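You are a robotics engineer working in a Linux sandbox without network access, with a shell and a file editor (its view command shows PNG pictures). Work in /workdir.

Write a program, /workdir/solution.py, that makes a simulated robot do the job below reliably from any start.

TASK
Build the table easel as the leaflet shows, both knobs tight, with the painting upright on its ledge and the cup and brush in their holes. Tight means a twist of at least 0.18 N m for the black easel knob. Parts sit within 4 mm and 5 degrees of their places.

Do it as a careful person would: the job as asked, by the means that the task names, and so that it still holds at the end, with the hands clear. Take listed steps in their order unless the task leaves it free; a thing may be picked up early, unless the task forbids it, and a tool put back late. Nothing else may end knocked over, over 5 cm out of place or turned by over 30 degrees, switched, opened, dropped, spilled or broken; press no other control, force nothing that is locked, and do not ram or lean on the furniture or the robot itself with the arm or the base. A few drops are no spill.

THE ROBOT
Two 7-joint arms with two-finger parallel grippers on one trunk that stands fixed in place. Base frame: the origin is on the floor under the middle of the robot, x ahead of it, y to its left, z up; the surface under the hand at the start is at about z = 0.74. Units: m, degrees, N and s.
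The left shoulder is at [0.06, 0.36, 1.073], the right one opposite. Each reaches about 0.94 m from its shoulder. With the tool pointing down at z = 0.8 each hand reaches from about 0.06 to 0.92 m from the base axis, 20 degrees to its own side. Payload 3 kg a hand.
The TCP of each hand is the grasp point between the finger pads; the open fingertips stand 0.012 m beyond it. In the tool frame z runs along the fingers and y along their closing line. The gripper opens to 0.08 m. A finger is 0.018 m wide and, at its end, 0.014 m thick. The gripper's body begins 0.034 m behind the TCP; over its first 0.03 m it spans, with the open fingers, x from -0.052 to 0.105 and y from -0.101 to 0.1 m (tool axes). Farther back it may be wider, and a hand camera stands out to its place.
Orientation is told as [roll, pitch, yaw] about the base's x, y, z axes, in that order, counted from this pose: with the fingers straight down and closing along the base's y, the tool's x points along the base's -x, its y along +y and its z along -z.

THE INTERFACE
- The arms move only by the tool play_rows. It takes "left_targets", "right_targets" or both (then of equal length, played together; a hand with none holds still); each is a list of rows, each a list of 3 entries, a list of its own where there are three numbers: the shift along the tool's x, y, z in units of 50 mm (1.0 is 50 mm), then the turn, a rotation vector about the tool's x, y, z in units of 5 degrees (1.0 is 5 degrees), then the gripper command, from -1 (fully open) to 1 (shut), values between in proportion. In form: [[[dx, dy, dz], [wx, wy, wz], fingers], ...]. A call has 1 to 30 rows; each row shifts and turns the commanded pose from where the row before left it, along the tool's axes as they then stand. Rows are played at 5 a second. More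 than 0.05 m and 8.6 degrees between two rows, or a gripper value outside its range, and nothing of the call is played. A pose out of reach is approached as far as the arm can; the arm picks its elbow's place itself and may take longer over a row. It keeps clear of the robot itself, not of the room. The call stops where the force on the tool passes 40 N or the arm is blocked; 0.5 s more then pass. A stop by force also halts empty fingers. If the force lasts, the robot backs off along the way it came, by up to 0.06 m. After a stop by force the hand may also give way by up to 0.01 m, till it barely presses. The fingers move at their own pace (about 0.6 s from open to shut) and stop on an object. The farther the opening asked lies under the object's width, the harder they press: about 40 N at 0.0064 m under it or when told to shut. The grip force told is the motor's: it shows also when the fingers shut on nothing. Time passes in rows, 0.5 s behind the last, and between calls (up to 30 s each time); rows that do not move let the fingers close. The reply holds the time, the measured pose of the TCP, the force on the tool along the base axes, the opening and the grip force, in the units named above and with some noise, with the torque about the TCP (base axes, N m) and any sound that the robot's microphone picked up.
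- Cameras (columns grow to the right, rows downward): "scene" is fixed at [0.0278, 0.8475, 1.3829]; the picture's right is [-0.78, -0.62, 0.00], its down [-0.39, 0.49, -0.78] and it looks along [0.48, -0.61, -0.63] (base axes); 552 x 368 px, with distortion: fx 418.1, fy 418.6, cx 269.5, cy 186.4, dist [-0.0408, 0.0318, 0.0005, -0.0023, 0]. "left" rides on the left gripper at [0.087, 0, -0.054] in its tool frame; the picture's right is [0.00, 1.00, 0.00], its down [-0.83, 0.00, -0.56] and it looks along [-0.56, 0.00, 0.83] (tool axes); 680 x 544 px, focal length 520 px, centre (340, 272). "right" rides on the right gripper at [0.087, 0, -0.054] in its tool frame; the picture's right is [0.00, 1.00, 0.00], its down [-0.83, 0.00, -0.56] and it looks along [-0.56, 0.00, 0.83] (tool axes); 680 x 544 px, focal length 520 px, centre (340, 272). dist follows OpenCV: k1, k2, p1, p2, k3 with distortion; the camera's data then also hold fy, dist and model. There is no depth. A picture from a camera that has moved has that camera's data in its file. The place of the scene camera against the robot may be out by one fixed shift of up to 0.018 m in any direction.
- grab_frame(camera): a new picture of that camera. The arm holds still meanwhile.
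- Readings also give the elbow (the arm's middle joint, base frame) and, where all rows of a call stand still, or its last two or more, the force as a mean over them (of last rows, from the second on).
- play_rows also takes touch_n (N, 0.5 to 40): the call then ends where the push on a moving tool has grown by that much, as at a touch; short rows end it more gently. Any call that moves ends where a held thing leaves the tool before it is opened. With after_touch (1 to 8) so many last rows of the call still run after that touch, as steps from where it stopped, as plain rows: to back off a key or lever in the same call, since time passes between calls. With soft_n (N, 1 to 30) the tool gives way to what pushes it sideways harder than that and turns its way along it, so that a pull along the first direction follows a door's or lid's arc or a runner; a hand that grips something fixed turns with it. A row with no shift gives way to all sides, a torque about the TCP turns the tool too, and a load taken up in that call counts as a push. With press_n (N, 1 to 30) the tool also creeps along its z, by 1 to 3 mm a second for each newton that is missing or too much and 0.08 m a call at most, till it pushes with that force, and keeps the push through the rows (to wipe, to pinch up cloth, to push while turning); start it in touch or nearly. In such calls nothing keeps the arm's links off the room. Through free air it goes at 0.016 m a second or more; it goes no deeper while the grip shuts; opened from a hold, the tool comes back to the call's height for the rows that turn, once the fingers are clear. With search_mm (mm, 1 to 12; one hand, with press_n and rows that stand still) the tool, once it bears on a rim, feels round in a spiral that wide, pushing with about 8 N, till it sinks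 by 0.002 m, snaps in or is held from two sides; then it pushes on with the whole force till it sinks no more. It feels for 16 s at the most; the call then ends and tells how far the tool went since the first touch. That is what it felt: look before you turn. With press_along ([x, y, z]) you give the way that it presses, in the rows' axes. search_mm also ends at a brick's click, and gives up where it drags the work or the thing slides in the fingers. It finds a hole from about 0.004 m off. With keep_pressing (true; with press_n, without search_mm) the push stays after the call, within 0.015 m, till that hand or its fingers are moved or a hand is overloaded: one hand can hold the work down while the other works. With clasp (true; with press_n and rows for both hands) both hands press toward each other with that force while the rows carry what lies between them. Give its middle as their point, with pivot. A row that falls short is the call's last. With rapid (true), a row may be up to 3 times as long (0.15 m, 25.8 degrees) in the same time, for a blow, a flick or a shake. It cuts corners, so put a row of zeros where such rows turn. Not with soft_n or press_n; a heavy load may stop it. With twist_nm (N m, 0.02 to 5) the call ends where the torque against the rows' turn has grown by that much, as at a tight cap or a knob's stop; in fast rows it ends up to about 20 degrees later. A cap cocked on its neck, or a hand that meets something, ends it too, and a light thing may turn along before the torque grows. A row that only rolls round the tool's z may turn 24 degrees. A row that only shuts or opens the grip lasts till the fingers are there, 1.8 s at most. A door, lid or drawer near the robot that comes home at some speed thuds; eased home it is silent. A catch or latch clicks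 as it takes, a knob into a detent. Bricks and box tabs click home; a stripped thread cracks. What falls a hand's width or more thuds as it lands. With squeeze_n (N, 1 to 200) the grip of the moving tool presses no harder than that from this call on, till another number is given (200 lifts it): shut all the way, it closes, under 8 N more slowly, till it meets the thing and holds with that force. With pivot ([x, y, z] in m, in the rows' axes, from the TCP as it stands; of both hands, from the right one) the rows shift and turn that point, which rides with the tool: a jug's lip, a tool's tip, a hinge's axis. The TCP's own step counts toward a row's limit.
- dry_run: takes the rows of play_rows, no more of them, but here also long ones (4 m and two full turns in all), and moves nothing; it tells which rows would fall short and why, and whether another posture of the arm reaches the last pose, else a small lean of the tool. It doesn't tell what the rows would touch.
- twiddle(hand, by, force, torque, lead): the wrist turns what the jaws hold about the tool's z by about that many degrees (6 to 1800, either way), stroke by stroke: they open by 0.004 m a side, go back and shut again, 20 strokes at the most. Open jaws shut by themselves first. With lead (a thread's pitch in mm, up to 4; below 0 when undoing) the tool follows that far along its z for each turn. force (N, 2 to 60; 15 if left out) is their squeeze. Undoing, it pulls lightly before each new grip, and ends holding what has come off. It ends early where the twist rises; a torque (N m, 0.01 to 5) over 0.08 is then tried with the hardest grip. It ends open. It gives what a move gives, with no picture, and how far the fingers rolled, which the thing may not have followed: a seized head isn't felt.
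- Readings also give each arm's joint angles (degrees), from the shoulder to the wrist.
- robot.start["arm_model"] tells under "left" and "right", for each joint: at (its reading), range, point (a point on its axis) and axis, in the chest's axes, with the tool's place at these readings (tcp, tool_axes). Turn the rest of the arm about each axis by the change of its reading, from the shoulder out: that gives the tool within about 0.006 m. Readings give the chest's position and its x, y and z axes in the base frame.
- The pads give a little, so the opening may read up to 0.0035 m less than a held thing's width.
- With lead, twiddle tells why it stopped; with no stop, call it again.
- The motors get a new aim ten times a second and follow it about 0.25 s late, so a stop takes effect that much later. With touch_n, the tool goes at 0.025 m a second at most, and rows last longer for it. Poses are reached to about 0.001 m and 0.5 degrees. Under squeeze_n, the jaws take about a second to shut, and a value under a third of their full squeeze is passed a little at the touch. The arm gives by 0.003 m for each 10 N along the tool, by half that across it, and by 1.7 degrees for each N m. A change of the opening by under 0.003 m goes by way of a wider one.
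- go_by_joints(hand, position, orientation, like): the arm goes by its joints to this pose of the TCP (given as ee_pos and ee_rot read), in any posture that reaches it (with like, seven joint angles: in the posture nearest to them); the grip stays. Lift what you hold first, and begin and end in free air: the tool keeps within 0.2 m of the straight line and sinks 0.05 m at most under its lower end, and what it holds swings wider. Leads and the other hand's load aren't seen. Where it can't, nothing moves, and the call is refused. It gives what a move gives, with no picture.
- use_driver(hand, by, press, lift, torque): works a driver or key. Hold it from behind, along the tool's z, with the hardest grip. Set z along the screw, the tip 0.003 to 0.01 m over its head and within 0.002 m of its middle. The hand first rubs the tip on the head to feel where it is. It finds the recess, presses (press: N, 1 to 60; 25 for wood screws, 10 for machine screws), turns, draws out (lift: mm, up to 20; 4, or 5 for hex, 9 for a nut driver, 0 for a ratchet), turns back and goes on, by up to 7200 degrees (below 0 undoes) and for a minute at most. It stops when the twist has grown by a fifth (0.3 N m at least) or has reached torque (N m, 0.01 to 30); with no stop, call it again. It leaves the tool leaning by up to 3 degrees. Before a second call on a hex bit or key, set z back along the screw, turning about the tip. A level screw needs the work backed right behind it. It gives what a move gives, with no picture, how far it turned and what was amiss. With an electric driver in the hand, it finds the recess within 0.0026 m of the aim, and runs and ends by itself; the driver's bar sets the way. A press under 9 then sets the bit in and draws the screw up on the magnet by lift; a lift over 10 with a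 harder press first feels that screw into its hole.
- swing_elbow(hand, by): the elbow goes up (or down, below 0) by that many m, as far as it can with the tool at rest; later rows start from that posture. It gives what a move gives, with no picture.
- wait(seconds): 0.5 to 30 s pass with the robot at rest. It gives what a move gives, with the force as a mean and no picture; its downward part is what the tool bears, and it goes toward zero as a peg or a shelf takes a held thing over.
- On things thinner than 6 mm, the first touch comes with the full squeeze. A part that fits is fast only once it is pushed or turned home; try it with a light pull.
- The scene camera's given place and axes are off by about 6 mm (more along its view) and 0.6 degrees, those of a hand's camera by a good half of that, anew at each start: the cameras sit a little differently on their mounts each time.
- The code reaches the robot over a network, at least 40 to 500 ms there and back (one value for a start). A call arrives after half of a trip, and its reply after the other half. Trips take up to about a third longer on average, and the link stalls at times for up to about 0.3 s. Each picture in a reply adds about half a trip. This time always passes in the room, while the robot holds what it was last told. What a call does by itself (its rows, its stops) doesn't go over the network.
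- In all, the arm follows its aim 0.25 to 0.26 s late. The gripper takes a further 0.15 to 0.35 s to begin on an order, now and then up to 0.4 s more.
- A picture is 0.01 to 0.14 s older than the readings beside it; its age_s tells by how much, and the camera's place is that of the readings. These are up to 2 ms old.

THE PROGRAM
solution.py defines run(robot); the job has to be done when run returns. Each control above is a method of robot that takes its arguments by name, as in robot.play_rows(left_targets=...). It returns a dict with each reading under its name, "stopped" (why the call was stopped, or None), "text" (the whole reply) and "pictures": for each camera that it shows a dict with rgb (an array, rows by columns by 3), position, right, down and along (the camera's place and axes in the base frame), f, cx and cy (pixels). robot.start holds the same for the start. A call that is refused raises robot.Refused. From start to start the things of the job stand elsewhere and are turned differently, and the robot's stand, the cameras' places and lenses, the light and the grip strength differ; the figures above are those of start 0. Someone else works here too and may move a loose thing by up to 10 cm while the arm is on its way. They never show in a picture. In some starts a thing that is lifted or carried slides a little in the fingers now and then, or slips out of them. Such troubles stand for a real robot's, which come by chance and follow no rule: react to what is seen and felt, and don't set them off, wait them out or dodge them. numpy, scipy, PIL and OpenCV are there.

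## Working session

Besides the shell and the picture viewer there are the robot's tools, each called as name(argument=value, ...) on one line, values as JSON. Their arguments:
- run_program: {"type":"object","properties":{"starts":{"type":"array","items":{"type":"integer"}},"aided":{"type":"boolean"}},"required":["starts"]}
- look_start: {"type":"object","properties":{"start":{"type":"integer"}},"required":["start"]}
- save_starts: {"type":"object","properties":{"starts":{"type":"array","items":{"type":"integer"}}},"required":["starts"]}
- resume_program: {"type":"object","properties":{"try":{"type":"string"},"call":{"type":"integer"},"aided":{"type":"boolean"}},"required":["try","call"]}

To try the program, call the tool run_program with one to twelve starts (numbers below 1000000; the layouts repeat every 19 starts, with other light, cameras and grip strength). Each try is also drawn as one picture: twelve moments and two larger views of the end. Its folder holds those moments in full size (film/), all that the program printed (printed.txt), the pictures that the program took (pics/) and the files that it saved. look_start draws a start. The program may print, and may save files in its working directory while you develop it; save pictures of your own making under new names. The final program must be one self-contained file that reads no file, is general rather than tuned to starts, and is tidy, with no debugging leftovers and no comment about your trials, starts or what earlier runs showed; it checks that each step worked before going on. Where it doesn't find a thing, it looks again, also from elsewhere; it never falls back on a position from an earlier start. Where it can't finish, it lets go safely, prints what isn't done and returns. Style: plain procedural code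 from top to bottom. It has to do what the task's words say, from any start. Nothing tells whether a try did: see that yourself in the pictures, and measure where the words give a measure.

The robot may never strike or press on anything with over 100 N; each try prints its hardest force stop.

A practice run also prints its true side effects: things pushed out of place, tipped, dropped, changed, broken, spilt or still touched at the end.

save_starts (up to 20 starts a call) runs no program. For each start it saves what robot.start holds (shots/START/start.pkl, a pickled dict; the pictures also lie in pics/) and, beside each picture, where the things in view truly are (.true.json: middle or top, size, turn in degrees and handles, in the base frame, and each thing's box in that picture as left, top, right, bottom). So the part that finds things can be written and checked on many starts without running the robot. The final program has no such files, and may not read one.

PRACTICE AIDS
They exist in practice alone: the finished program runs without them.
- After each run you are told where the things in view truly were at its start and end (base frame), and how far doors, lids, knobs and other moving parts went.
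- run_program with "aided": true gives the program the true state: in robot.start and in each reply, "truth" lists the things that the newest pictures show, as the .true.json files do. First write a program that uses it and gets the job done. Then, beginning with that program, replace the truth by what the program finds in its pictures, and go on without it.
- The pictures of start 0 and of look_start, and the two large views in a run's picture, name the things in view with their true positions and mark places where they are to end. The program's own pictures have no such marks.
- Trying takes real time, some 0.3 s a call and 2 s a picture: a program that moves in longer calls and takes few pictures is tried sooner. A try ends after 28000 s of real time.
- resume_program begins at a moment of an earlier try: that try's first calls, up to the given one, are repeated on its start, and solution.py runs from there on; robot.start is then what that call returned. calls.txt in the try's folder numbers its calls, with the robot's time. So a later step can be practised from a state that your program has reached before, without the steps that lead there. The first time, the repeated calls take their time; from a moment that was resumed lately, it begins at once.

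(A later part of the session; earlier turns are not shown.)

```bash
cd /workdir; cat src/00*.py src/10_geometry.py src/15_hand.py src/20_kit.py 2>/dev/null
```

```text
"""Builds the table easel: finds the parts with the hand cameras, then follows the leaflet step by step."""
import itertools

import cv2
import numpy as np
from scipy.spatial import ConvexHull
from scipy.spatial.transform import Rotation

MM = 0.001
X, Y, Z = np.eye(3)
HANDS = ("left", "right")


# ---------------------------------------------------------------- frames

def turn(axis, degrees):
    return Rotation.from_rotvec(np.asarray(axis, float) * np.radians(degrees)).as_matrix()


def frame(position=(0, 0, 0), rotation=None):
    pose = np.eye(4)
    pose[:3, 3] = position
    if rotation is not None:
        pose[:3, :3] = rotation
    return pose


def frame_mm(x, y, z, rotation=None):
    return frame(np.array([x, y, z]) * MM, rotation)


def inverse(pose):
    return frame(-pose[:3, :3].T @ pose[:3, 3], pose[:3, :3].T)


def apply(pose, points):
    return np.asarray(points) @ pose[:3, :3].T + pose[:3, 3]


def shifted(pose, by):
    return frame(pose[:3, 3] + by, pose[:3, :3])


def unit(vectors):
    return vectors / np.maximum(np.linalg.norm(vectors, axis=-1, keepdims=True), 1e-12)


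def turn_between(first, second):
    """Rotation vector (base axes, radians) that takes the first pose's axes to the second's."""
    return Rotation.from_matrix(second[:3, :3] @ first[:3, :3].T).as_rotvec()


def gap(first, second):
    """Distance (m) and angle (degrees) between two poses."""
    return np.linalg.norm(first[:3, 3] - second[:3, 3]), np.degrees(np.linalg.norm(turn_between(first, second)))


def small_move(step):
    return frame(step[:3], Rotation.from_rotvec(step[3:]).as_matrix())


def align(source, target):
    """The shortest rotation that takes one direction to another."""
    axis = np.cross(source, target)
    return turn(unit(axis), np.degrees(np.arctan2(np.linalg.norm(axis), source @ target)))


def yaw_of(direction):
    return np.degrees(np.arctan2(direction[1], direction[0]))


def wrap(degrees):
    return (degrees + 180) % 360 - 180


# ---------------------------------------------------------------- shapes (given in mm, kept in m)

def solid(corners, edges=None):
    corners = np.asarray(corners, float) * MM
    planes = np.unique(ConvexHull(corners).equations.round(7) + 0.0, axis=0)
    middle = (corners.min(0) + corners.max(0)) / 2
    return {"planes": planes, "corners": corners, "middle": middle,
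            "radius": np.linalg.norm(corners - middle, axis=1).max(),
            "edges": [(corners[a], corners[b]) for a, b in edges or []]}


def prism(outline, axis, low, high, sharp=True):
    """A convex outline in the two other axes, drawn out along one axis."""
    n = len(outline)
    corners = [np.insert(np.array(point, float), axis, level) for level in (low, high) for point in outline]
    edges = [(i + k, (i + 1) % n + k) for i in range(n) for k in (0, n)] + [(i, i + n) for i in range(n)]
    return solid(corners, edges if sharp else None)


def box(x0, x1, y0, y1, z0, z1, sharp=True):
    return prism([(x0, y0), (x1, y0), (x1, y1), (x0, y1)], 2, z0, z1, sharp)


def circle(radius, count):
    angles = np.arange(count) * 2 * np.pi / count
    return radius * np.column_stack([np.cos(angles), np.sin(angles)])


def cylinder(radius, z0, z1, x=0.0):
    return prism(circle(radius, 12) + (x, 0), 2, z0, z1, sharp=False)


def rectangle(x, y, z, width, depth):
    corners = [np.array([x + a * width / 2, y + b * depth / 2, z]) * MM for a, b in ((-1, -1), (1, -1), (1, 1), (-1, 1))]
    return [(corners[i], corners[(i + 1) % 4]) for i in range(4)]


def depth_in(piece, points):
    """Signed distance of points from a convex piece; negative inside."""
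    return (points @ piece["planes"][:, :3].T + piece["planes"][:, 3]).max(-1)


def along_line(start, end, spacing):
    count = max(1, int(round(np.linalg.norm(end - start) / spacing)))
    return start + ((np.arange(count) + 0.5) / count)[:, None] * (end - start)


def skin_of(piece, spacing):
    """Points that cover the surface of a convex piece."""
    corners = piece["corners"]
    points = []
    for a, b, c in corners[ConvexHull(corners).simplices]:
        count = int(max(np.linalg.norm(b - a), np.linalg.norm(c - a), np.linalg.norm(c - b)) / spacing * 2) + 1
        i, j = np.nonzero(np.add.outer(np.arange(count + 1), np.arange(count + 1)) <= count)
        points.append(a + np.outer(i / count, b - a) + np.outer(j / count, c - a))
    points = np.vstack([corners] + points)
    first = np.unique(np.round(points / spacing).astype(int), axis=0, return_index=True)[1]
    return points[np.union1d(first, np.arange(len(corners)))]


def shape(solids, lines=(), rings=(), rods=(), spacing=2.0):
    """A part's model: convex pieces, and points on the edges that a camera can see.

    rings are (centre, axis, radius); rods are (z0, z1, radius0, radius1, x) along the part's z.
    """
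    spacing *= MM
    points, tangents = [np.zeros((0, 3))], [np.zeros((0, 3))]
    for start, end in [edge for piece in solids for edge in piece["edges"]]:
        run, tangent = along_line(start, end, spacing), unit(end - start)
        around = circle(0.2 * MM, 16) @ turn(Z, 7)[:2, :2] @ align(Z, tangent)[:, :2].T if tangent[2] > -0.99 else \
            circle(0.2 * MM, 16) @ turn(Z, 7)[:2, :2] @ np.eye(3)[:2]
        filled = np.min([depth_in(piece, run[:, None] + around) for piece in solids], axis=0) < 0
        run = run[~np.isin(filled.sum(1), (8, 16))]
        points.append(run)
        tangents.append(np.tile(tangent, (len(run), 1)))
    for start, end in lines:
        points.append(along_line(start, end, min(spacing, 2 * MM)))
        tangents.append(np.tile(unit(end - start), (len(points[-1]), 1)))
    for centre, axis, radius in rings:
        spokes = circle(1, max(12, int(2 * np.pi * radius / 1.5))) @ align(Z, axis)[:, :2].T
        points.append((np.array(centre) + radius * spokes) * MM)
        tangents.append(np.cross(axis, spokes))
    flanks = [along_line(np.array([x, 0, z0, r0]) * MM, np.array([x, 0, z1, r1]) * MM, 1.5 * MM) for z0, z1, r0, r1, x in rods]
    corners = np.vstack([piece["corners"] for piece in solids])
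    return {"solids": solids, "points": np.vstack(points), "tangents": np.vstack(tangents),
            "flanks": np.vstack([np.zeros((0, 4))] + flanks), "corners": corners,
            "middle": (corners.min(0) + corners.max(0)) / 2,
            "skin": np.vstack([skin_of(piece, 6 * MM) for piece in solids])}



# ---------------------------------------------------------------- the robot's own shape (tool frame) and reach

DOWN = np.diag([-1.0, 1.0, -1.0])
FINGER = [box(-9, 9, 0, 14, -14, 12), prism([(1, -14), (14, -14), (26, -30), (26, -36), (1, -36)], 0, -10.5, 10.5)]
PALM = [prism([(-20, -34), (20, -34), (31, -75), (31, -105), (-31, -105), (-31, -75)], 1, -102, 102),
        box(-52, -20, -16, 16, -90, -45),
        prism([(28, -98), (80, -60), (99, -50), (112, -72), (95, -90), (28, -114)], 1, -17, 17),
        cylinder(46, -215, -105)]
FINGER_SKIN = np.vstack([skin_of(piece, 5 * MM) for piece in FINGER])
PALM_SKIN = np.vstack([skin_of(piece, 9 * MM) for piece in PALM])
LINK = [cylinder(65, -40, 400)]
LINK_RADIUS = 0.062
ARM_SPACING = np.r_[0.205, 0.195, [0.18] * 19]
EASY_POSTURE = np.array([0, -10, 0, 110, 0, 70, -45.0])
COMFORT = [(-110, -75, -70, 34, -100, 0, -360), (110, 100, 70, 170, 100, 180, 360)]

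state = {}


def finger_poses(width):
    return [frame(rotation=turn(Z, angle)) @ frame((0, width / 2, 0)) for angle in (0, 180)]


def arm_chain(hand, angles):
    """For rows of joint angles: a point on each joint's axis, the axes, and the tool's poses."""
    model = state["arm"][hand]
    rotation, shift = np.tile(np.eye(3), (len(angles), 1, 1)), np.zeros((len(angles), 3))
    points, axes = [], []
    for joint in range(7):
        points.append(rotation @ model["point"][joint] + shift)
        axes.append(rotation @ model["axis"][joint])
        step = Rotation.from_rotvec(axes[-1] * np.radians(angles[:, joint] - model["at"][joint])[:, None]).as_matrix()
        rotation, shift = step @ rotation, np.einsum("nij,nj->ni", step, shift - points[-1]) + points[-1]
    poses = np.tile(np.eye(4), (len(angles), 1, 1))
    poses[:, :3, :3], poses[:, :3, 3] = rotation, shift
    return np.stack(points, 1), np.stack(axes, 1), poses @ model["tool"]


def wrist_roll(hand, poses):
    """The tool's spin about the vertical, counted within the wrist's range, and the last joint's angle for it."""
    quaternion = Rotation.from_matrix(poses[..., :3, :3] @ DOWN).as_quat()
    spin = np.degrees(2 * np.arctan2(quaternion[..., 2], quaternion[..., 3]))
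    bearing = yaw_of((poses[..., :3, 3] - state["arm"][hand]["point"][0]).T)
    side = 1 if hand == "left" else -1
    roll = wrap(side * (spin - bearing) - EASY_POSTURE[6]) + EASY_POSTURE[6]
    return bearing + side * roll, roll


def postures(hand, poses):
    """For tool poses: the joints' points, how many degrees the joints have to spare (below zero: out of reach), and their angles."""
    low, high = state["arm"][hand]["range"].T
    angles = np.tile(EASY_POSTURE, (len(poses), 1))
    angles[:, 6] = wrist_roll(hand, poses)[1]
    for round_number in range(24):
        points, axes, tools = arm_chain(hand, angles)
        twist = Rotation.from_matrix(poses[:, :3, :3] @ tools[:, :3, :3].transpose(0, 2, 1)).as_rotvec()
        miss = np.hstack([poses[:, :3, 3] - tools[:, :3, 3], 0.3 * twist])
        rates = np.concatenate([np.cross(axes, tools[:, None, :3, 3] - points), 0.3 * axes], axis=2)
        pull = np.radians(EASY_POSTURE - angles) * (1, 1, 1, 1, 1, 1, 0) * (0.3 if round_number < 16 else 0)
        wanted = miss - np.einsum("njk,nj->nk", rates, pull)
        normal = rates.transpose(0, 2, 1) @ rates + 4e-4 * np.eye(6)
        change = pull + (rates @ np.linalg.solve(normal, wanted[..., None]))[..., 0]
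        angles = angles + np.degrees(change / np.maximum(1, np.abs(change).max(1, keepdims=True) / 0.35))
    spare = np.minimum(angles - np.maximum(low, COMFORT[0]), np.minimum(high, COMFORT[1]) - angles).min(1)
    return points, np.where(np.linalg.norm(miss, axis=1) < MM, spare, -90), angles


def spine_points(points, poses):
    """Points along the arm from its shoulder to the TCP, from the joints' points and the tool's poses."""
    knots = [points[:, 0], points[:, 3], points[:, 4], poses[:, :3, 3] - 0.21 * poses[:, :3, 2], poses[:, :3, 3]]
    runs = [a + share * (b - a) for a, b, count in zip(knots, knots[1:], (5, 9, 2, 4)) for share in np.arange(count) / count]
    return np.stack(runs + knots[-1:], 1)


def parked(hand):
    return frame((0.34, 0.68 if hand == "left" else -0.68, 1.2), DOWN)

# ---------------------------------------------------------------- the kit
# Axes of every part as it sits in the easel: x to the right, y to the back, z up.

def tray(width, depth, holders):
    """An open tray; holders are (x, y, width, depth, height)."""
    x, y = width / 2, depth / 2
    rims = [box(-x, x, -y, 4 - y, 0, 10), box(-x, x, y - 4, y, 0, 10), box(-x, 4 - x, -y, y, 0, 10), box(x - 4, x, -y, y, 0, 10)]
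    blocks = [box(u - w / 2, u + w / 2, v - d / 2, v + d / 2, 6, 6 + h) for u, v, w, d, h in holders]
    return shape([box(-x, x, -y, y, 0, 6)] + rims + blocks, spacing=5)


SHAPES = {
    "small_tray": tray(290, 330, [(x, y, 16, 16, 12) for x in (-85, -5) for y in (-5, 40, 85)] + [(x, 135, 14, 14, 20) for x in (-77, -13)]
                       + [(x, 20, 19, 38, 11) for x in (70, 115)] + [(100, 125, 17, 17, 20)] + [(x, -61, 14, 19, 3) for x in (-96, 6)]),
    "long_tray": tray(290, 280, [(0, y, 240, 8, 6) for y in (-55, 55)]),
    "leaflet": shape([box(-218, 218, 0, 30, -1, 0, sharp=False), prism([(0, 0), (200, 0), (165, 300)], 0, -218, 218)], spacing=8),
    "base": shape([box(-118, 118, -88, 88, 0, 26)],
                  lines=[edge for x in (-85, 85) for edge in rectangle(x, 22, 26, 20.8, 24.8) + rectangle(x, 57, 26, 11, 31)],
                  rings=[((-95, -62, 26), Z, 4.35), ((80, -58, 26), Z, 20.8)], spacing=4),
    "upright": shape([box(-10, 4, -12, 12, 0, 198), box(4, 10, -12, 12, 0, 73), box(4, 10, -12, -3.65, 73, 198),
                      box(4, 10, 3.65, 12, 73, 198), cylinder(2.6, 198, 217, -2)],
                     rings=[((x, 0, 56), X, 3.4) for x in (-10, 10)], rods=[(199, 215, 2.6, 2.6, -2)], spacing=2.5),
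    "brace": shape([prism([(0, 0), (45, 0), (45, 8), (11, 33), (0, 33)], 0, -5, 5), box(-5, 5, 7.5, 37.5, -14, 0)], spacing=1.5),
    "peg": shape([cylinder(7, -22, 0), cylinder(3, 0, 20)], rings=[((0, 0, -22), Z, 6.5), ((0, 0, 0), Z, 6.8), ((0, 0, 20), Z, 2.2)],
                 rods=[(-20, -1, 7, 7, 0), (1, 18.5, 3, 3, 0)]),
    "ledge": shape([box(-112, 112, -46, -13, 0, 13), box(-74, 74, -13, 13, 0, 13), box(-112, -96, -13, 13, 0, 13),
                    box(96, 112, -13, 13, 0, 13), box(-112, 112, 13, 21, 0, 34), box(-112, 112, -46, -40, 13, 21)], spacing=3),
    "slat": shape([box(-80, 80, -3, 3, 0, 39)], spacing=2.5),
    "rail": shape([box(-104, 104, -14, 14, 0, 12)], rings=[((x, 0, z), Z, 4) for x in (-87, 87) for z in (0, 12)], spacing=2.5),
    "stud": shape([cylinder(2.6, 198, 217, -2)], rings=[((-2, 0, 217), Z, 2)], rods=[(199, 216, 2.6, 2.6, -2)] * 2),
    "knob": shape([cylinder(13.5, 3.3, 14), cylinder(8.5, 0, 3.3)], rods=[(4, 12.5, 13.7, 13.7, 0), (0.3, 3, 8.5, 8.5, 0)],
                  rings=[((0, 0, z), Z, r) for z, r in ((14, 12.9), (14, 3), (3.3, 13.4), (0, 8.5), (0, 3))]),
    "painting": shape([box(-52.5, 52.5, -2, 2, 0, 150)], spacing=2.5),
    "cup": shape([cylinder(20, 0, 34)], rings=[((0, 0, 0), Z, 20), ((0, 0, 34), Z, 20), ((0, 0, 34), Z, 17)], rods=[(1, 33, 20, 20, 0)]),
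    "brush": shape([cylinder(4, 0, 154)], rods=[(0, 130, 4, 4, 0)]),
}


HOLES = [(-85, 22, 17), (85, 22, 17), (-85, 57, 17), (85, 57, 17), (-95, -62, 6), (80, -58, 23)]
MORTISE = 20
FOOT = 26 - MORTISE
PEG_LEVEL = FOOT + 56
SHELF = PEG_LEVEL + 7 + 13
TOP = FOOT + 198
ENDS = np.array([(-87, 0, 0), (87, 0, 0)]) * MM


def place(pose, entry, on=(), way=-Z, drop=0, hover=None, tips=0):
    """A part's place on the base: its pose, how far before that it enters, the uprights that guide it, which way
    it goes in, how far it may slide by itself, where it waits first, and how far it tips forward when let go."""
    return {"pose": pose, "entry": entry * MM, "on": ["upright " + side for side in on], "way": way, "drop": drop * MM,
            "hover": (-12 * way if hover is None else np.array(hover)) * MM, "tips": frame(rotation=turn(X, tips))}


# The leaflet's steps, in their order.
PLACES = {
    "upright left": place(frame_mm(-85, 22, FOOT), MORTISE),
    "upright right": place(frame_mm(85, 22, FOOT, turn(Z, 180)), MORTISE),
    "brace left": place(frame_mm(-85, 34.5, 26), 14, hover=(0, 5, 10)),
    "brace right": place(frame_mm(85, 34.5, 26), 14, hover=(0, 5, 10)),
    "peg left": place(frame_mm(-95, 22, PEG_LEVEL, turn(Y, 90)), 20, ["left"], X),
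    "peg right": place(frame_mm(95, 22, PEG_LEVEL, turn(Y, -90)), 20, ["right"], -X),
    "ledge placed": place(frame_mm(0, 22, SHELF - 13), TOP - SHELF + 13, HANDS, drop=42, hover=(0, 0, 31), tips=3),
    "slat low": place(frame_mm(0, 22, SHELF), TOP - SHELF, HANDS, drop=42),
    "slat middle": place(frame_mm(0, 22, SHELF + 39), TOP - SHELF - 39, HANDS, drop=54),
    "slat high": place(frame_mm(0, 22, SHELF + 78), TOP - SHELF - 78, HANDS, drop=12),
    "rail placed": place(frame_mm(0, 22, TOP), 19, HANDS),
    "knob left": place(frame_mm(-87, 22, TOP + 12), 7, ["left"], hover=(0, 0, 18)),
    "knob right": place(frame_mm(87, 22, TOP + 12), 7, ["right"], hover=(0, 0, 18)),
    "painting placed": place(frame_mm(0, -14, SHELF - 2, turn(X, -4)), 9, tips=-5),
    "brush placed": place(frame_mm(-95, -62, 6), 20),
    "cup placed": place(frame_mm(80, -58, 16), 10),
}
```

View /workdir/runs/038_start8/film.png

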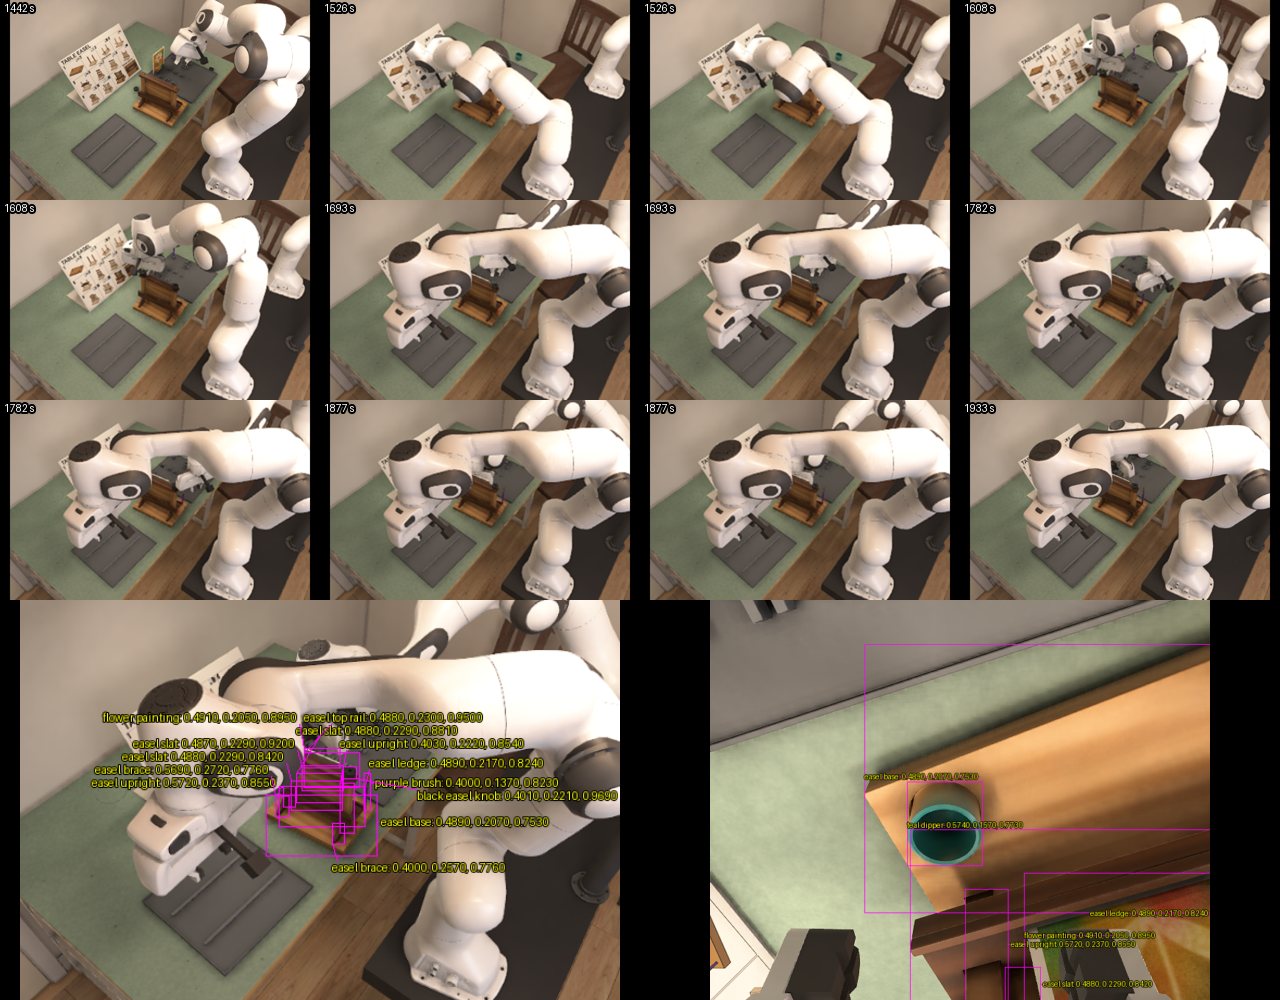

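```bash
cd /workdir; cat src/30_fit.py src/32_colour.py src/35_room.py
```

```text
# ---------------------------------------------------------------- fitting a model to pictures

def given_pose(picture):
    axes = np.column_stack([picture["right"], picture["down"], picture["along"]])
    return frame(picture["position"], Rotation.from_matrix(axes).as_matrix())


def blank_view(hand, pose, width, mate):
    """The view of a hand's camera at a tool pose; mate is the other arm's bodies."""
    picture = state["lens"][hand]
    return {"hand": hand, "given": pose @ state["bracket"][hand], "tool": pose, "f": picture["f"],
            "centre": np.array([picture["cx"], picture["cy"]]) - 0.5, "size": np.shape(picture["rgb"])[1::-1], "opening": width,
            "screens": [(pose @ finger, FINGER, 1.5 * MM) for finger in finger_poses(width)] + [(*body, 3 * MM) for body in mate]}


def tool_pose(reply, hand):
    angles = Rotation.from_euler("xyz", reply[hand + "_ee_rot"], degrees=True).as_matrix()
    return frame(reply[hand + "_ee_pos"], angles @ DOWN)


def camera_of(view):
    return view["given"] @ state["mount"][view["hand"]]


def project(view, points):
    local = apply(inverse(camera_of(view)), points)
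    return local[..., :2] / np.maximum(local[..., 2:], 1e-4) * view["f"] + view["centre"], local


def in_picture(view, pixels, local, border=3):
    return (local[..., 2] > 0.02) & (pixels > border).all(-1) & (pixels + border < view["size"]).all(-1)


def hidden(eye, points, bodies):
    """Which points are hidden from the eye by (pose, pieces, growth) bodies."""
    blocked = np.zeros(len(points), bool)
    for pose, pieces, growth in bodies:
        back = inverse(pose)
        start = apply(back, eye)
        rays = apply(back, points) - start
        length = np.linalg.norm(rays, axis=1)
        for piece in pieces:
            offset = piece["middle"] - start
            near = offset @ offset - (rays @ offset / length) ** 2 < (piece["radius"] + abs(growth)) ** 2
            near = np.nonzero(near & ~blocked)[0]
            if len(near):
                normals = piece["planes"][:, :3]
                rate = rays[near] @ normals.T
                cross = (growth - normals @ start - piece["planes"][:, 3]) / np.where(rate == 0, 1e-12, rate)
                enter = np.maximum(np.where(rate < 0, cross, 0).max(1), 0)
                blocked[near] = enter < np.minimum(np.where(rate >= 0, cross, 1).min(1), 1)
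    return blocked


def visible_edges(view, parts, others):
    """Edge points and tangents (base frame) of (kind, pose) parts that this view shows."""
    eye = camera_of(view)[:3, 3]
    points, tangents, spacing = [], [], []
    for kind, pose in parts:
        model = SHAPES[kind]
        points.append(apply(pose, model["points"]))
        tangents.append(model["tangents"] @ pose[:3, :3].T)
        if len(model["flanks"]):
            local = apply(inverse(pose), eye)
            facing = unit(local * (1, 1, 0))
            axis, radius = model["flanks"][:, :3], model["flanks"][:, 3:]
            sine = np.minimum(radius / max(np.hypot(*local[:2]), 1e-6), 1)
            for side in (-1, 1):
                spoke = sine * facing + side * np.sqrt(1 - sine ** 2) * np.cross(Z, facing)
                points.append(apply(pose, axis + radius * spoke)[sine[:, 0] < 0.9])
                tangents.append(np.tile(pose[:3, 2], (len(points[-1]), 1)))
    points, tangents = np.vstack(points), np.vstack(tangents)
    keep = in_picture(view, *project(view, points)) & (np.abs((unit(points - eye) * tangents).sum(1)) < 0.985)
    points, tangents = points[keep], tangents[keep]
    bodies = [(pose, SHAPES[kind]["solids"], -0.15 * MM) for kind, pose in list(parts) + list(others)]
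    keep = ~hidden(eye, points, bodies + view["screens"])
    return points[keep], tangents[keep]


def edge_courses(view, points, tangents):
    """For edge points: pixel, direction in the picture, pixels moved across the edge per metre, and weight."""
    pixels, local = project(view, points)
    ahead = project(view, points + tangents * 0.5 * MM)[0] - pixels
    across = unit(ahead)[:, ::-1] * (1, -1)
    gain = np.column_stack([across, -(across * local[:, :2]).sum(1) / local[:, 2]]) * (view["f"] / local[:, 2:])
    return pixels, unit(ahead), gain @ camera_of(view)[:3, :3].T, np.minimum(1, np.linalg.norm(ahead, axis=1))


def edge_profiles(view, pixels, along, reach):
    """Contrast across each edge point at half-pixel steps."""
    across = along[:, ::-1] * (1, -1)
    steps = np.arange(-2 * reach - 1, 2 * reach + 2) / 2
    tones = 0
    for offset in (-1.5, 0, 1.5):
        grid = (pixels[:, None] + steps[:, None] * across[:, None] + offset * along[:, None]).astype(np.float32)
        tones = tones + cv2.remap(view["tone"], grid, None, cv2.INTER_LINEAR, borderMode=cv2.BORDER_REPLICATE) / 3
    slope = tones[:, 2:] - tones[:, :-2]
    grey = slope.mean(-1, keepdims=True)
    return np.sqrt(grey[..., 0] ** 2 + 3 * ((slope - grey) ** 2).sum(-1))


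def edge_peaks(contrast):
    """Sub-pixel places and strengths of the contrast peaks of each profile."""
    left, middle, right = contrast[:, :-2], contrast[:, 1:-1], contrast[:, 2:]
    is_peak = (middle >= left) & (middle > right) & (middle > 0.07)
    fine = 0.5 * (left - right) / np.minimum(left - 2 * middle + right, -1e-6)
    places = (np.arange(middle.shape[1]) - (middle.shape[1] - 1) / 2 + np.clip(fine, -1, 1)) / 2
    return places, np.where(is_peak, middle ** 2 / (middle ** 2 + 0.25 ** 2), 0)


def twist_rates(points, gain, pivot):
    local, gain = apply(inverse(pivot), points), gain @ pivot[:3, :3]
    return np.hstack([gain, np.cross(local, gain)])


def best_start(contrast, rates, weight, spread):
    """Searches the whole prior for the move that puts the edge points on the most contrast."""
    rng = np.random.default_rng(0)
    pick = rng.permutation(len(rates))[:350]
    score = (contrast[pick] / (contrast[pick] + 0.4) * weight[pick, None]).astype(np.float32)
    rates, middle = rates[pick], (contrast.shape[1] - 1) / 2
    steps = np.vstack([np.zeros(6), rng.normal(size=(2500, 6)) * spread])
    for blur in (4.0, 2.5, 1.5, 1.0, 0.7):
        soft = cv2.GaussianBlur(score, (0, 0), sigmaX=blur, sigmaY=0.01)
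        soft[:, [0, -1]] = 0
        index = np.clip(steps @ rates.T * 2 + middle + 0.5, 0, 2 * middle).astype(int)
        value = soft[np.arange(len(pick)), index].sum(1) / weight[pick].sum() - 0.004 * ((steps / spread) ** 2).sum(1)
        best = steps[np.argsort(-value)[:40]]
        scatter = np.linalg.inv(rates.T @ rates / len(pick) / (0.35 * blur) ** 2 + np.diag(4 / spread ** 2))
        steps = np.vstack([best, np.repeat(best, 25, 0) + rng.normal(size=(1000, 6)) @ np.linalg.cholesky(scatter).T])
    return best[0]


def spread_of(shift_mm, turn_degrees):
    return np.r_[np.ones(3) * shift_mm * MM, np.radians(np.ones(3) * turn_degrees)]


def fit(parts, views, pivot, spread, others=(), calibrate=False, search=True):
    """Moves rigidly joined (kind, pose) parts until their edges lie on those in the views.

    spread is how far they may be off, along and about the pivot's axes. With calibrate the cameras' mounts are
    fitted too. Returns the move (base frame), the share of edge points that match, and the remaining uncertainty.
    """
    step = np.zeros(6)
    hands = [hand for hand in HANDS if calibrate and any(view["hand"] == hand for view in views)]
    prior = np.concatenate([spread] + [spread_of(4, 0.5)] * len(hands))
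    stages = ([None] if search else []) + ([8.0, 5.0, 3.0] if calibrate else []) + [2.0, 1.2, 0.8]
    for scale in stages:
        move = pivot @ small_move(step) @ inverse(pivot)
        placed = [(kind, move @ pose) for kind, pose in parts]
        reach = 36 if scale is None else int(2.5 * scale + 3)
        contrast, rates, weight = [], [], []
        for view in views:
            points, tangents = visible_edges(view, placed, others)
            if len(points):
                pixels, along, gain, share = edge_courses(view, points, tangents)
                mounts = [-twist_rates(points, gain, camera_of(view)) * (hand == view["hand"]) for hand in hands]
                contrast.append(edge_profiles(view, pixels, along, reach))
                rates.append(np.hstack([twist_rates(points, gain, shifted(pivot, pivot[:3, :3] @ step[:3]))] + mounts))
                weight.append(share)
        if sum(map(len, weight)) < 12:
            return np.eye(4), 0.0, spread
        contrast, rates, weight = np.vstack(contrast), np.vstack(rates), np.concatenate(weight)
        if scale is None:
            step = best_start(contrast, rates[:, :6], weight, spread)
            continue
        places, strength = edge_peaks(contrast)
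        so_far = np.concatenate([step] + [np.r_[state["mount"][hand][:3, 3], turn_between(np.eye(4), state["mount"][hand])] for hand in hands])
        change = np.zeros(len(prior))
        for _ in range(8):
            miss = places - (rates @ change)[:, None]
            match = strength * np.exp(-0.5 * (miss / scale) ** 2)
            chosen = np.arange(len(miss)), match.argmax(1)
            trust = match[chosen] * weight / max(1.0, 0.5 * scale) ** 2 * min(1.0, 300 / weight.sum()) ** 0.5
            normal = rates.T @ (rates * trust[:, None]) + np.diag(prior ** -2)
            change = np.linalg.solve(normal, rates.T @ (trust * places[chosen]) - so_far / prior ** 2)
        step = np.r_[step[:3] + change[:3], (Rotation.from_rotvec(change[3:6]) * Rotation.from_rotvec(step[3:])).as_rotvec()]
        for i, hand in enumerate(hands):
            state["mount"][hand] = state["mount"][hand] @ small_move(change[6 * i + 6:6 * i + 12])
    quality = (weight * (match[chosen] > 0.2)).sum() / weight.sum()
    return pivot @ small_move(step) @ inverse(pivot), quality, np.sqrt(np.diag(np.linalg.inv(normal)))[:6]



# ---------------------------------------------------------------- colours and maps

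# Red over green, blue over green and lightness (logarithms), each counted from the table's colour, and their spreads.
COLOURS = {
    "table": ((0, 0, -0.1), (0.035, 0.035, 0.45)),
    "grey": ((0.11, 0.12, -0.28), (0.045, 0.04, 0.22)),
    "black": ((0.13, 0.10, -0.95), (0.07, 0.06, 0.3)),
    "pale": ((0.33, -0.26, 0.0), (0.09, 0.09, 0.35)),
    "dark": ((0.42, -0.08, -0.62), (0.09, 0.08, 0.3)),
    "red": ((1.05, 0.0, -0.45), (0.25, 0.12, 0.35)),
    "teal": ((-0.6, 0.1, -0.65), (0.3, 0.1, 0.5)),
    "purple": ((0.6, 0.8, -0.6), (0.25, 0.27, 0.35)),
    "white": ((0.12, 0.07, 0.35), (0.05, 0.06, 0.18)),
    "paint": ((0.2, -0.85, -0.15), (0.4, 0.28, 0.35)),
}
CELL = 2 * MM
MAP_CORNER = np.array([0.16, -0.70])
MAP_SIZE = (820, 430)


def colour_shares(view):
    """For each colour, how surely each pixel has it."""
    if "shares" not in view:
        logs = np.log(cv2.GaussianBlur(view["rgb"], (0, 0), 0.8) + 5)
        tints = np.dstack([logs[..., 0] - logs[..., 1], logs[..., 2] - logs[..., 1], logs.mean(-1)])
        sample = tints[::6, ::6].reshape(-1, 3)
        sample = sample[(sample[:, 2] > 3.9) & (sample[:, 1] - sample[:, 0] > -0.3)]
        greenness = -sample[:, :2].sum(1)
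        table = np.median(sample[greenness > np.percentile(greenness, 90)], axis=0)
        for _ in range(4):
            table = np.median(sample[np.linalg.norm(sample[:, :2] - table[:2], axis=1) < 0.06], axis=0)
        tints -= table
        odds = {name: np.exp(-0.5 * (((tints - np.float32(mean)) / np.float32(spread)) ** 2).sum(-1)) for name, (mean, spread) in COLOURS.items()}
        total = sum(odds.values()) + 2e-4
        shares = view["shares"] = {name: value / total for name, value in odds.items()}
        dimmer = cv2.morphologyEx(cv2.GaussianBlur(tints[..., 2], (0, 0), 1.5), cv2.MORPH_BLACKHAT, np.ones((61, 61), np.uint8))
        shares["dim"] = (shares["grey"] + shares["black"]) * np.clip(dimmer / 0.45, 0, 1)
    return view["shares"]


def open_pixels(view):
    """Which pixels are not covered by the hand's own fingers."""
    free = np.ones(view["rgb"].shape[:2], np.float32)
    for pose, pieces, _ in view["screens"][:2]:
        outline = cv2.convexHull(project(view, apply(pose, np.vstack([piece["corners"] for piece in pieces])))[0].astype(np.int32))
        cv2.fillConvexPoly(free, outline, 0)
        cv2.polylines(free, [outline], True, 0, 60)
    return free


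def colour_map(views, colours, height):
    """A plan of one level: the share of the views that see one of the colours there (rows: x, columns: y)."""
    total, count = 0, 0
    for view in views:
        pixels, local = project(view, np.array([(*MAP_CORNER + CELL * np.array(step), height) for step in ((0, 1), (1, 0), (0, 0))]))
        lens = np.array([[view["f"], 0, view["centre"][0]], [0, view["f"], view["centre"][1]], [0, 0, 1]])
        warp = lens @ (local - np.array([[1], [1], [0]]) * local[2]).T
        free = view["free"] = view["free"] if "free" in view else open_pixels(view)
        layers = np.dstack([sum(colour_shares(view)[name] for name in colours) * free, free])
        plan = cv2.warpPerspective(layers, warp, MAP_SIZE, flags=cv2.INTER_LINEAR | cv2.WARP_INVERSE_MAP)
        ahead = warp[2, 0] * np.arange(MAP_SIZE[0]) + warp[2, 1] * np.arange(MAP_SIZE[1])[:, None] + warp[2, 2] > 0
        total, count = total + plan[..., 0] * ahead, count + plan[..., 1] * ahead
    return (total / np.maximum(count, 0.5)).astype(np.float32)


# ---------------------------------------------------------------- keeping clear

def kind_of(name):
    return name.split()[0]


def parts_now(without=()):
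    """(kind, pose) of every known thing, also of those in a hand."""
    held = {name: tool(hand) @ grip for hand, (name, grip) in state["held"].items()}
    return [(kind_of(name), pose) for name, pose in {**state["poses"], **held}.items() if name not in without]


def bodies_of(parts):
    return [(pose, SHAPES[kind]["solids"]) for kind, pose in parts]


def hand_bodies(pose, width):
    return [(pose, PALM)] + [(pose @ finger, FINGER) for finger in finger_poses(width)]


def arm_bodies(hand):
    points = arm_chain(hand, joints(hand)[None])[0][0]
    links = [(frame(points[a], align(Z, unit(points[b] - points[a]))), LINK) for a, b in ((1, 3), (3, 4))]
    return links + hand_bodies(tool(hand), opening(hand))


def spine_now(hand):
    return spine_points(arm_chain(hand, joints(hand)[None])[0], tool(hand)[None])[0]


def spine_parked(hand):
    return spine_points(postures(hand, parked(hand)[None])[0], parked(hand)[None])[0]


def other(hand):
    return HANDS[1 - HANDS.index(hand)]


def distances(bodies, points, limit, table=True):
    """How far each point is from the table and the (pose, pieces) bodies, up to limit."""
    flat = points.reshape(-1, 3)
    columns = np.ascontiguousarray(flat.T)
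    nearest = np.minimum(columns[2] - state["table"] * table, limit)
    for pose, pieces in bodies:
        corners = apply(pose, np.vstack([piece["corners"] for piece in pieces]))
        low, high = corners.min(0) - limit, corners.max(0) + limit
        near = np.nonzero(columns[2] < high[2])[0]
        for axis in (1, 0, 2):
            values = columns[axis, near]
            near = near[(values > low[axis]) & (values < high[axis])]
        if len(near):
            local = apply(inverse(pose), flat[near]).T
            for piece in pieces:
                sides = piece["planes"][:, :3] @ local + piece["planes"][:, 3:]
                away = sides.max(0)
                if len(sides) == 6:
                    away = np.minimum(away, 0) + np.sqrt((np.maximum(sides, 0) ** 2).sum(0))
                nearest[near] = np.minimum(nearest[near], away)
    return nearest.reshape(points.shape[:-1])


def carried(poses, points):
    return points @ poses[:, :3, :3].transpose(0, 2, 1) + poses[:, None, :3, 3]


def finger_points(width):
    return np.vstack([apply(finger, FINGER_SKIN) for finger in finger_poses(width)])


def finger_room(poses, width, bodies, limit=0.012):
    return distances(bodies, carried(poses, finger_points(width)), limit).min(1)


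def palm_room(poses, bodies, limit=0.012):
    return distances(bodies, carried(poses, PALM_SKIN), limit + 4 * MM).min(1) - 4 * MM


def arm_room(hand, poses, bodies, mate, limit=0.012, reserve=28):
    """Spare room of the arm's links at each tool pose, from bodies and from the other arm's spine.

    It shrinks where a joint has less than its reserve (degrees) left.
    """
    points, spare, _ = postures(hand, poses)
    spine = spine_points(points, poses)
    room = distances(bodies, spine[:, 5:17], limit + LINK_RADIUS).min(1) - LINK_RADIUS
    apart = (np.linalg.norm(spine[:, 5:, None] - mate, axis=-1) - ARM_SPACING).min((1, 2))
    return np.min([room, 0.014 * (spare / reserve - 1 / 7), apart / 3], axis=0)


def room_along(hand, poses, limit=0.012):
    """Spare room of the whole arm and its load at each pose of a path."""
    poses = np.array(poses)
    load = state["held"].get(hand)
    bodies = bodies_of(parts_now(load[:1] if load else ()))
    mate = arm_bodies(other(hand))
    room = np.min([finger_room(poses, opening(hand), bodies, limit), palm_room(poses, bodies, limit),
                   distances(mate, carried(poses, PALM_SKIN[::3]), limit + 0.02, False).min(1) - 0.02,
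                   arm_room(hand, poses, bodies, spine_now(other(hand)), limit, 3)], axis=0)
    if load:
        skin = apply(load[1], SHAPES[kind_of(load[0])]["skin"])
        room = np.minimum(room, distances(bodies + mate, carried(poses, skin), limit).min(1))
    return room
```

```bash
cd /workdir; cat src/40_motion.py src/50_find.py
```

```text
# ---------------------------------------------------------------- moving

def call(name, **arguments):
    reply = getattr(state["robot"], name)(**arguments)
    state["read"].update(reply)
    note_call(name, arguments, reply)  #DBG
    return reply


def tool(hand):
    return tool_pose(state["read"], hand)


def opening(hand):
    return state["read"][hand + "_grip_width"]


def joints(hand):
    return np.array(state["read"][hand + "_joint angles"], float)


def posed(position, spin=0.0, lean=(0, 0, 0)):
    """A tool pose: fingers down, spun about the vertical, then leaned by a rotation vector (degrees)."""
    return frame(position, turn(lean, 1) @ turn(Z, spin) @ DOWN)


def spin_and_lean(pose):
    lean = align(-Z, pose[:3, 2])
    return yaw_of(lean.T @ -pose[:3, 0]), np.degrees(Rotation.from_matrix(lean).as_rotvec())


def line(hand, start, end, step=0.04, angle=7.0):
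    """Poses from start (left out) to end; the tool spins the way round that the wrist allows."""
    (spin0, lean0), (spin1, lean1) = spin_and_lean(start), spin_and_lean(end)
    spin = wrist_roll(hand, end)[0] - wrist_roll(hand, start)[0]
    spin = wrap(spin1 - spin0) if abs(spin) > 340 else spin
    shift = end[:3, 3] - start[:3, 3]
    count = int(np.ceil(max(np.linalg.norm(shift) / step, np.hypot(abs(spin), 1.2 * np.linalg.norm(lean1 - lean0)) / angle, 1e-6)))
    return [posed(start[:3, 3] + t * shift, spin0 + t * spin, lean0 + t * (lean1 - lean0)) for t in np.arange(1, count + 1) / count]


def rows_to(hand, poses):
    rows = []
    for before, after in zip([state["aim"][hand]] + poses, poses):
        step = inverse(before) @ after
        rows.append([(step[:3, 3] / 0.05).tolist(), (np.degrees(turn_between(np.eye(4), step)) / 5).tolist(), state["grip"][hand]])
    return rows


def play(hand, poses, **options):
    """Plays a list of poses; returns why the arm stopped early, or None."""
    for first in range(0, len(poses), 30):
        part = poses[first:first + 30]
        reply = call("play_rows", **{hand + "_targets": rows_to(hand, part)}, **options)
        if reply["stopped"]:
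            state["aim"][hand] = aim_after_stop(hand, [state["aim"][hand]] + part, reply["stopped"])
            if "left the tool" in reply["stopped"] and hand in state["held"]:
                raise RuntimeError("the " + kind_of(state["held"][hand][0]) + " slipped out of the fingers")
            return reply["stopped"]
        if "out of reach" in reply["text"] and (gap(tool(hand), part[-1])[0] > 0.005 or gap(tool(hand), part[-1])[1] > 2):
            state["aim"][hand] = tool(hand)
            raise RuntimeError(f"the {hand} arm fell short")
        state["aim"][hand] = part[-1]
    return None


def aim_after_stop(hand, poses, reason):
    if "on the row's line" not in reason:
        return tool(hand)
    nearest = min(poses, key=lambda pose: gap(pose, tool(hand))[0])
    way = unit(poses[-1][:3, 3] - poses[0][:3, 3])
    return shifted(nearest, way * (way @ (tool(hand)[:3, 3] - nearest[:3, 3])))


def move(hand, end, step=0.04, angle=7.0, **options):
    return play(hand, line(hand, state["aim"][hand], end, step, angle), **options)


def routes(hand, end):
    """Clear ways to a pose, each a list of poses: up, across and down, with a step aside at either end if need be."""
    start = state["aim"][hand]
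    lowest, pinch = max(start[2, 3], end[2, 3]), min(0, room_along(hand, [start])[0] - MM)
    asides = [0.09 * turn(Z, angle)[0] + 0.01 * Z for angle in (90, -90, 0, 180, 45, -45, 135, -135)]
    narrow = []
    for first, last in [(0, 0)] + [pair for aside in asides for pair in ((aside, 0), (0, aside))]:
        feet, best = [shifted(start, first), shifted(end, last)], (0, None)
        for rise in (0, 0.03, 0.07, 0.12, 0.18, 0.25, 0.33):
            corners = [start, feet[0], *[shifted(foot, Z * max(0, lowest + rise - foot[2, 3])) for foot in feet], feet[1], end]
            legs = [(a, b) for a, b in zip(corners, corners[1:]) if max(gap(a, b)) > 1e-5] or [(start, end)]
            poses = np.array([pose for a, b in legs for pose in line(hand, a, b, 0.02, 8)])
            from_ends = np.min([np.linalg.norm(poses[:, :3, 3] - pose[:3, 3], axis=1) for pose in (start, end)], axis=0)
            room = room_along(hand, poses) - pinch * (from_ends < 0.05)
            room = (room + np.where(room > 0, 0.01 * np.clip(1 - from_ends / 0.15, 0, 1), 0)).min()
            if room > best[0]:
                best = room, [pose for a, b in legs for pose in line(hand, a, b)]
            if room > 0.01:
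                yield best[1]
                break
        else:
            if best[0] > 0:
                narrow.append(best)
    yield from (way for _, way in sorted(narrow, key=lambda option: -option[0]))


def in_reach(hand, poses):
    some = poses[::-len(poses) // 30][::-1]
    reply = state["robot"].dry_run(**{hand + "_targets": rows_to(hand, some)})
    note_dry(hand, reply)  #DBG
    return "fall short" not in reply["text"]


def go(hand, end, tries=3):
    """Goes to a pose by a clear way that the arm can follow; tells whether there was one."""
    for way in itertools.islice(routes(hand, end), tries):
        if in_reach(hand, way):
            stopped = play(hand, way)
            if stopped:
                raise RuntimeError(f"the {hand} hand was stopped on its way")
            return True
    return False


def travel(hand, end):
    if not go(hand, end, 17):
        checkpoint("no way", hand=hand, end=end)  #DBG
        raise RuntimeError(f"no clear way for the {hand} hand")


def park(hand):
    """Takes a hand out of the other's way, and its arm back to the posture that the plans count on."""
    spot = parked(hand)
    if gap(spot, state["aim"][hand])[0] > 0.01:
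        travel(hand, spot)
    easy = postures(hand, spot[None])[2][0]
    if np.abs(joints(hand) - easy).max() > 35:
        call("go_by_joints", hand=hand, position=spot[:3, 3].tolist(), orientation=[0.0, 0.0, 0.0], like=easy.tolist())
        state["aim"][hand] = spot


def settle(hand, goal, within, points=np.zeros((1, 3))):
    """Brings some points that ride with the tool to where a goal pose has them; a single move misses by a millimetre or two."""
    for _ in range(5):
        now, aim = tool(hand), state["aim"][hand]
        misses, twist = apply(goal, points) - apply(now, points), turn_between(now, goal)
        miss, askew = misses.mean(0), np.linalg.norm(twist) > np.radians(0.8)
        if np.linalg.norm(misses, axis=1).max() < within and not askew:
            return
        gain = 1.0 if np.linalg.norm(miss) > 3 * MM or np.linalg.norm(twist) > np.radians(1.5) else 0.6
        twist *= askew or np.linalg.norm(misses - miss, axis=1).max() > 0.7 * within
        pivot = frame(apply(aim, points).mean(0))
        move(hand, pivot @ small_move(gain * np.r_[miss, twist]) @ inverse(pivot) @ aim, 0.006, 2)


def feel(hand, by, force, step=0.7 * MM):
    """Moves slowly until the push has grown by force; tells whether it has."""
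    return nudge(hand, by, step, touch_n=force) is not None


def nudge(hand, by, step=0.02, **options):
    return move(hand, shifted(state["aim"][hand], by), step, **options)


def set_grip(hand, width, **options):
    state["grip"][hand] = float(np.clip(1 - width / 0.04, -1, 1))
    return play(hand, [state["aim"][hand]], **options)


def look(hand):
    picture = call("grab_frame", camera=hand)["pictures"][hand]
    view = blank_view(hand, given_pose(picture) @ inverse(state["bracket"][hand]), opening(hand), arm_bodies(other(hand)))
    view["rgb"] = np.asarray(picture["rgb"], np.float32)
    view["tone"] = cv2.GaussianBlur(np.sqrt(view["rgb"] + 10), (0, 0), 0.7)
    keep_view(view)  #DBG
    return view


def eye_pose(hand, target, distance, heading, tilt, roll=0.0):
    """The tool pose whose camera looks at a point, tilted from straight down toward a heading and rolled about its view."""
    bracket = state["bracket"][hand]
    rotation = turn(Z, heading) @ turn(Y, np.degrees(np.arccos(bracket[2, 2])) - tilt) @ DOWN @ turn(bracket[:3, 2], roll)
    return frame(target - rotation @ (bracket[:3, 3] + distance * bracket[:3, 2]), rotation)


def start_up(robot):
    state.update(robot=robot, read=dict(robot.start), mount={hand: np.eye(4) for hand in HANDS}, grip={hand: -1.0 for hand in HANDS})
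    state.update(poses={}, held={}, table=0.74, lens=robot.start["pictures"])
    state["aim"] = {hand: tool(hand) for hand in HANDS}
    state["bracket"] = {hand: inverse(tool(hand)) @ given_pose(robot.start["pictures"][hand]) for hand in HANDS}

    chest = frame(robot.start["chest position"], np.array(robot.start["chest axes"]).T)
    state["arm"] = {}
    for hand in HANDS:
        model = robot.start["arm_model"][hand]
        axes = Rotation.from_matrix(np.array(model["tool_axes"]).T).as_matrix()
        state["arm"][hand] = {"at": np.array(model["at"]), "range": np.array(model["range"]), "point": apply(chest, model["point"]),
                              "axis": unit(np.array(model["axis"]) @ chest[:3, :3].T), "tool": chest @ frame(model["tcp"], axes)}


# ---------------------------------------------------------------- finding things

def rest(colours, rotation=None, level=0.5, turns=2, body=None, loose=(0.5, 0.5), support=6, tries=1):
    """How a kind of thing lies about: its colours, its attitude, the share of its height at which it is matched,
    how many ways round its outline looks the same, how many of its pieces count, and how far it may be tipped."""
    return {"colours": colours.split(), "rotation": np.eye(3) if rotation is None else rotation, "level": level,
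            "turns": turns, "body": body, "loose": loose, "support": support * MM, "tries": tries}


RESTS = {
    "base": [rest("pale", level=0.9, support=0, loose=(0.05, 0.05))],
    "small_tray": [rest("grey black red", level=0.3, support=0, turns=4, body=1, loose=(0.1, 0.1))],
    "long_tray": [rest("grey black dark pale", level=0.3, support=0, turns=4, body=1, loose=(0.1, 0.1))],
    "leaflet": [rest("white pale dark black grey", level=0, support=0, body=1, tries=3)],
    "ledge": [rest("dark", level=0.4, support=9, loose=(4, 2))],
    "rail": [rest("dark", level=0.8, support=8, turns=1, loose=(12, 2))],
    "upright": [rest("pale", turn(Y, -90), level=0.9, support=12, body=4)],
    "slat": [rest("pale", level=0.7, turns=1)],
    "painting": [rest("paint white", tries=3)],
    "brace": [rest("dark", body=1)],
    "peg": [rest("red", turn(Y, 90), body=1)],
    "brush": [rest("purple", level=0.4, turns=0, loose=(1, 1))],
    "cup": [rest("teal", level=0.7, support=4, turns=0, loose=(3, 3))],
    "knob": [rest(colour, level=0.7, support=4, turns=0, loose=(10, 10), tries=5) for colour in ("dim", "black")],
}


def to_cells(points):
    return (points[..., :2] - MAP_CORNER)[..., ::-1] / CELL


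def outline_mask(points, size, offset=(0, 0)):
    mask = np.zeros(size, np.uint8)
    cv2.fillConvexPoly(mask, cv2.convexHull(np.round(16 * (points + offset)).astype(np.int32)), 1, shift=4)
    return mask


def table_top(views):
    """Which cells of the map are table."""
    green = (colour_map(views, ["table"], state["table"]) > 0.9).astype(np.uint8)
    green = cv2.morphologyEx(green, cv2.MORPH_OPEN, np.ones((7, 7), np.uint8))
    patches = cv2.findContours(green, cv2.RETR_EXTERNAL, cv2.CHAIN_APPROX_SIMPLE)[0]
    patches = [patch for patch in patches if cv2.contourArea(patch) > 1500]
    return outline_mask(cv2.boxPoints(cv2.minAreaRect(np.vstack(patches))), green.shape)


def guesses(kind, lying, views, allowed):
    """The best matches of a thing's outline with the map of its colours, as (score, pose)."""
    corners = SHAPES[kind]["corners"] @ lying["rotation"].T
    body = np.vstack([piece["corners"] for piece in SHAPES[kind]["solids"][:lying["body"]]]) @ lying["rotation"].T
    middle = (body.min(0) + body.max(0)) / 2 * (1, 1, 0) + corners[:, 2].min() * Z
    floor = state["table"] + lying["support"]
    plan = colour_map(views, lying["colours"], floor + lying["level"] * np.ptp(corners[:, 2]))
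    rows, columns = np.nonzero(allowed)
    radius = int(np.linalg.norm((body - middle)[:, :2], axis=1).max() / CELL) + 7
    yaws = [0] if lying["turns"] == 0 else np.arange(0, 180, np.clip(200 / radius, 3, 12))
    top, left = max(0, rows.min() - 10), max(0, columns.min() - 10)
    plan, scores = (plan * allowed)[top:rows.max() + 10, left:columns.max() + 10], []
    for yaw in yaws:
        inside = outline_mask(((body - middle) @ turn(Z, yaw).T)[:, 1::-1] / CELL, (2 * radius + 1,) * 2, (radius, radius))
        around = cv2.dilate(inside, cv2.getStructuringElement(cv2.MORPH_ELLIPSE, (11, 11))) - cv2.dilate(inside, np.ones((3, 3), np.uint8))
        scores.append(cv2.filter2D(plan, -1, (inside / inside.sum() - 0.8 * around / around.sum()).astype(np.float32), borderType=cv2.BORDER_CONSTANT))
    best, which = np.max(scores, axis=0), np.argmax(scores, axis=0)
    found = []
    for _ in range(lying["tries"]):
        row, column = np.unravel_index(best.argmax(), best.shape)
        pose = frame((*MAP_CORNER + CELL * np.array([row + top, column + left]), floor), turn(Z, yaws[which[row, column]]))
        for quarter in range(max(1, lying["turns"])):
            found.append((best[row, column], pose @ frame(rotation=turn(Z, 360 * quarter / max(1, lying["turns"]))) @ frame(-middle, lying["rotation"])))
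        cv2.circle(best, (int(column), int(row)), max(8, radius // 6), -1, -1)
    return found


def pivot_of(kind, pose):
    """The middle of a thing, with the axes turned about the vertical as the thing is."""
    flat = [axis for axis in pose[:3, :3].T if abs(axis[2]) < 0.75]
    extent = np.ptp(SHAPES[kind]["corners"] @ pose[:3, :3].T @ np.array(flat).T, axis=0)
    return frame(apply(pose, SHAPES[kind]["middle"]), turn(Z, yaw_of(flat[extent.argmax()])))


def refined(kind, pose, views, spread, others, search=True):
    move, quality, _ = fit([(kind, pose)], views, pivot_of(kind, pose), spread, others, search=search)
    return move @ pose, quality


def free_cells(without, trays):
    """The table's cells that no known part covers; trays count as free if asked."""
    allowed = state["top"].copy()
    for kind, pose in parts_now(without):
        if not (trays and "tray" in kind):
            allowed[outline_mask(to_cells(apply(pose, SHAPES[kind]["corners"])), allowed.shape) > 0] = 0
    return allowed


def flower_share(pose, views):
    """How much more paint the views show on the painting's front than on its back."""
    points = apply(pose, np.array([(x, 0, z) for x in np.linspace(-45, 45, 7) for z in np.linspace(30, 140, 7)]) * MM)
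    balance = 0.0
    for view in views:
        pixels, local = project(view, points)
        pixels = pixels[in_picture(view, pixels, local)].astype(int)
        facing = unit(points.mean(0) - camera_of(view)[:3, 3]) @ pose[:3, 1]
        balance += facing * colour_shares(view)["paint"][pixels[:, 1], pixels[:, 0]].sum() / len(points)
    return balance


def search(name, views, within=None):
    """Looks for a thing on the table, or within an outline; returns its pose and how well it matches."""
    kind = kind_of(name)
    others = [part for part in parts_now([name]) if "tray" not in part[0]]
    allowed = free_cells([name], RESTS[kind][0]["support"] > 0)
    if within is not None:
        allowed &= outline_mask(to_cells(within), allowed.shape)
    results = [(0.0, None)]
    for lying in RESTS[kind] if allowed.any() else []:
        spread = spread_of([3, 3, 4 if lying["support"] else 0.5], [*lying["loose"], 2.5])
        for score, pose in guesses(kind, lying, views, allowed):
            if score > 0.1 and (kind != "painting" or flower_share(pose, views) >= 0):
                pose, quality = refined(kind, pose, views, spread, others)
                results.append((quality * score ** 0.5, pose))
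                print("   ", name, round(float(score), 2), round(quality, 2), p6(pose)) if DBG.get("verbose") else 0  #DBG
    value, pose = max(results, key=lambda result: result[0])
    return pose, value
```

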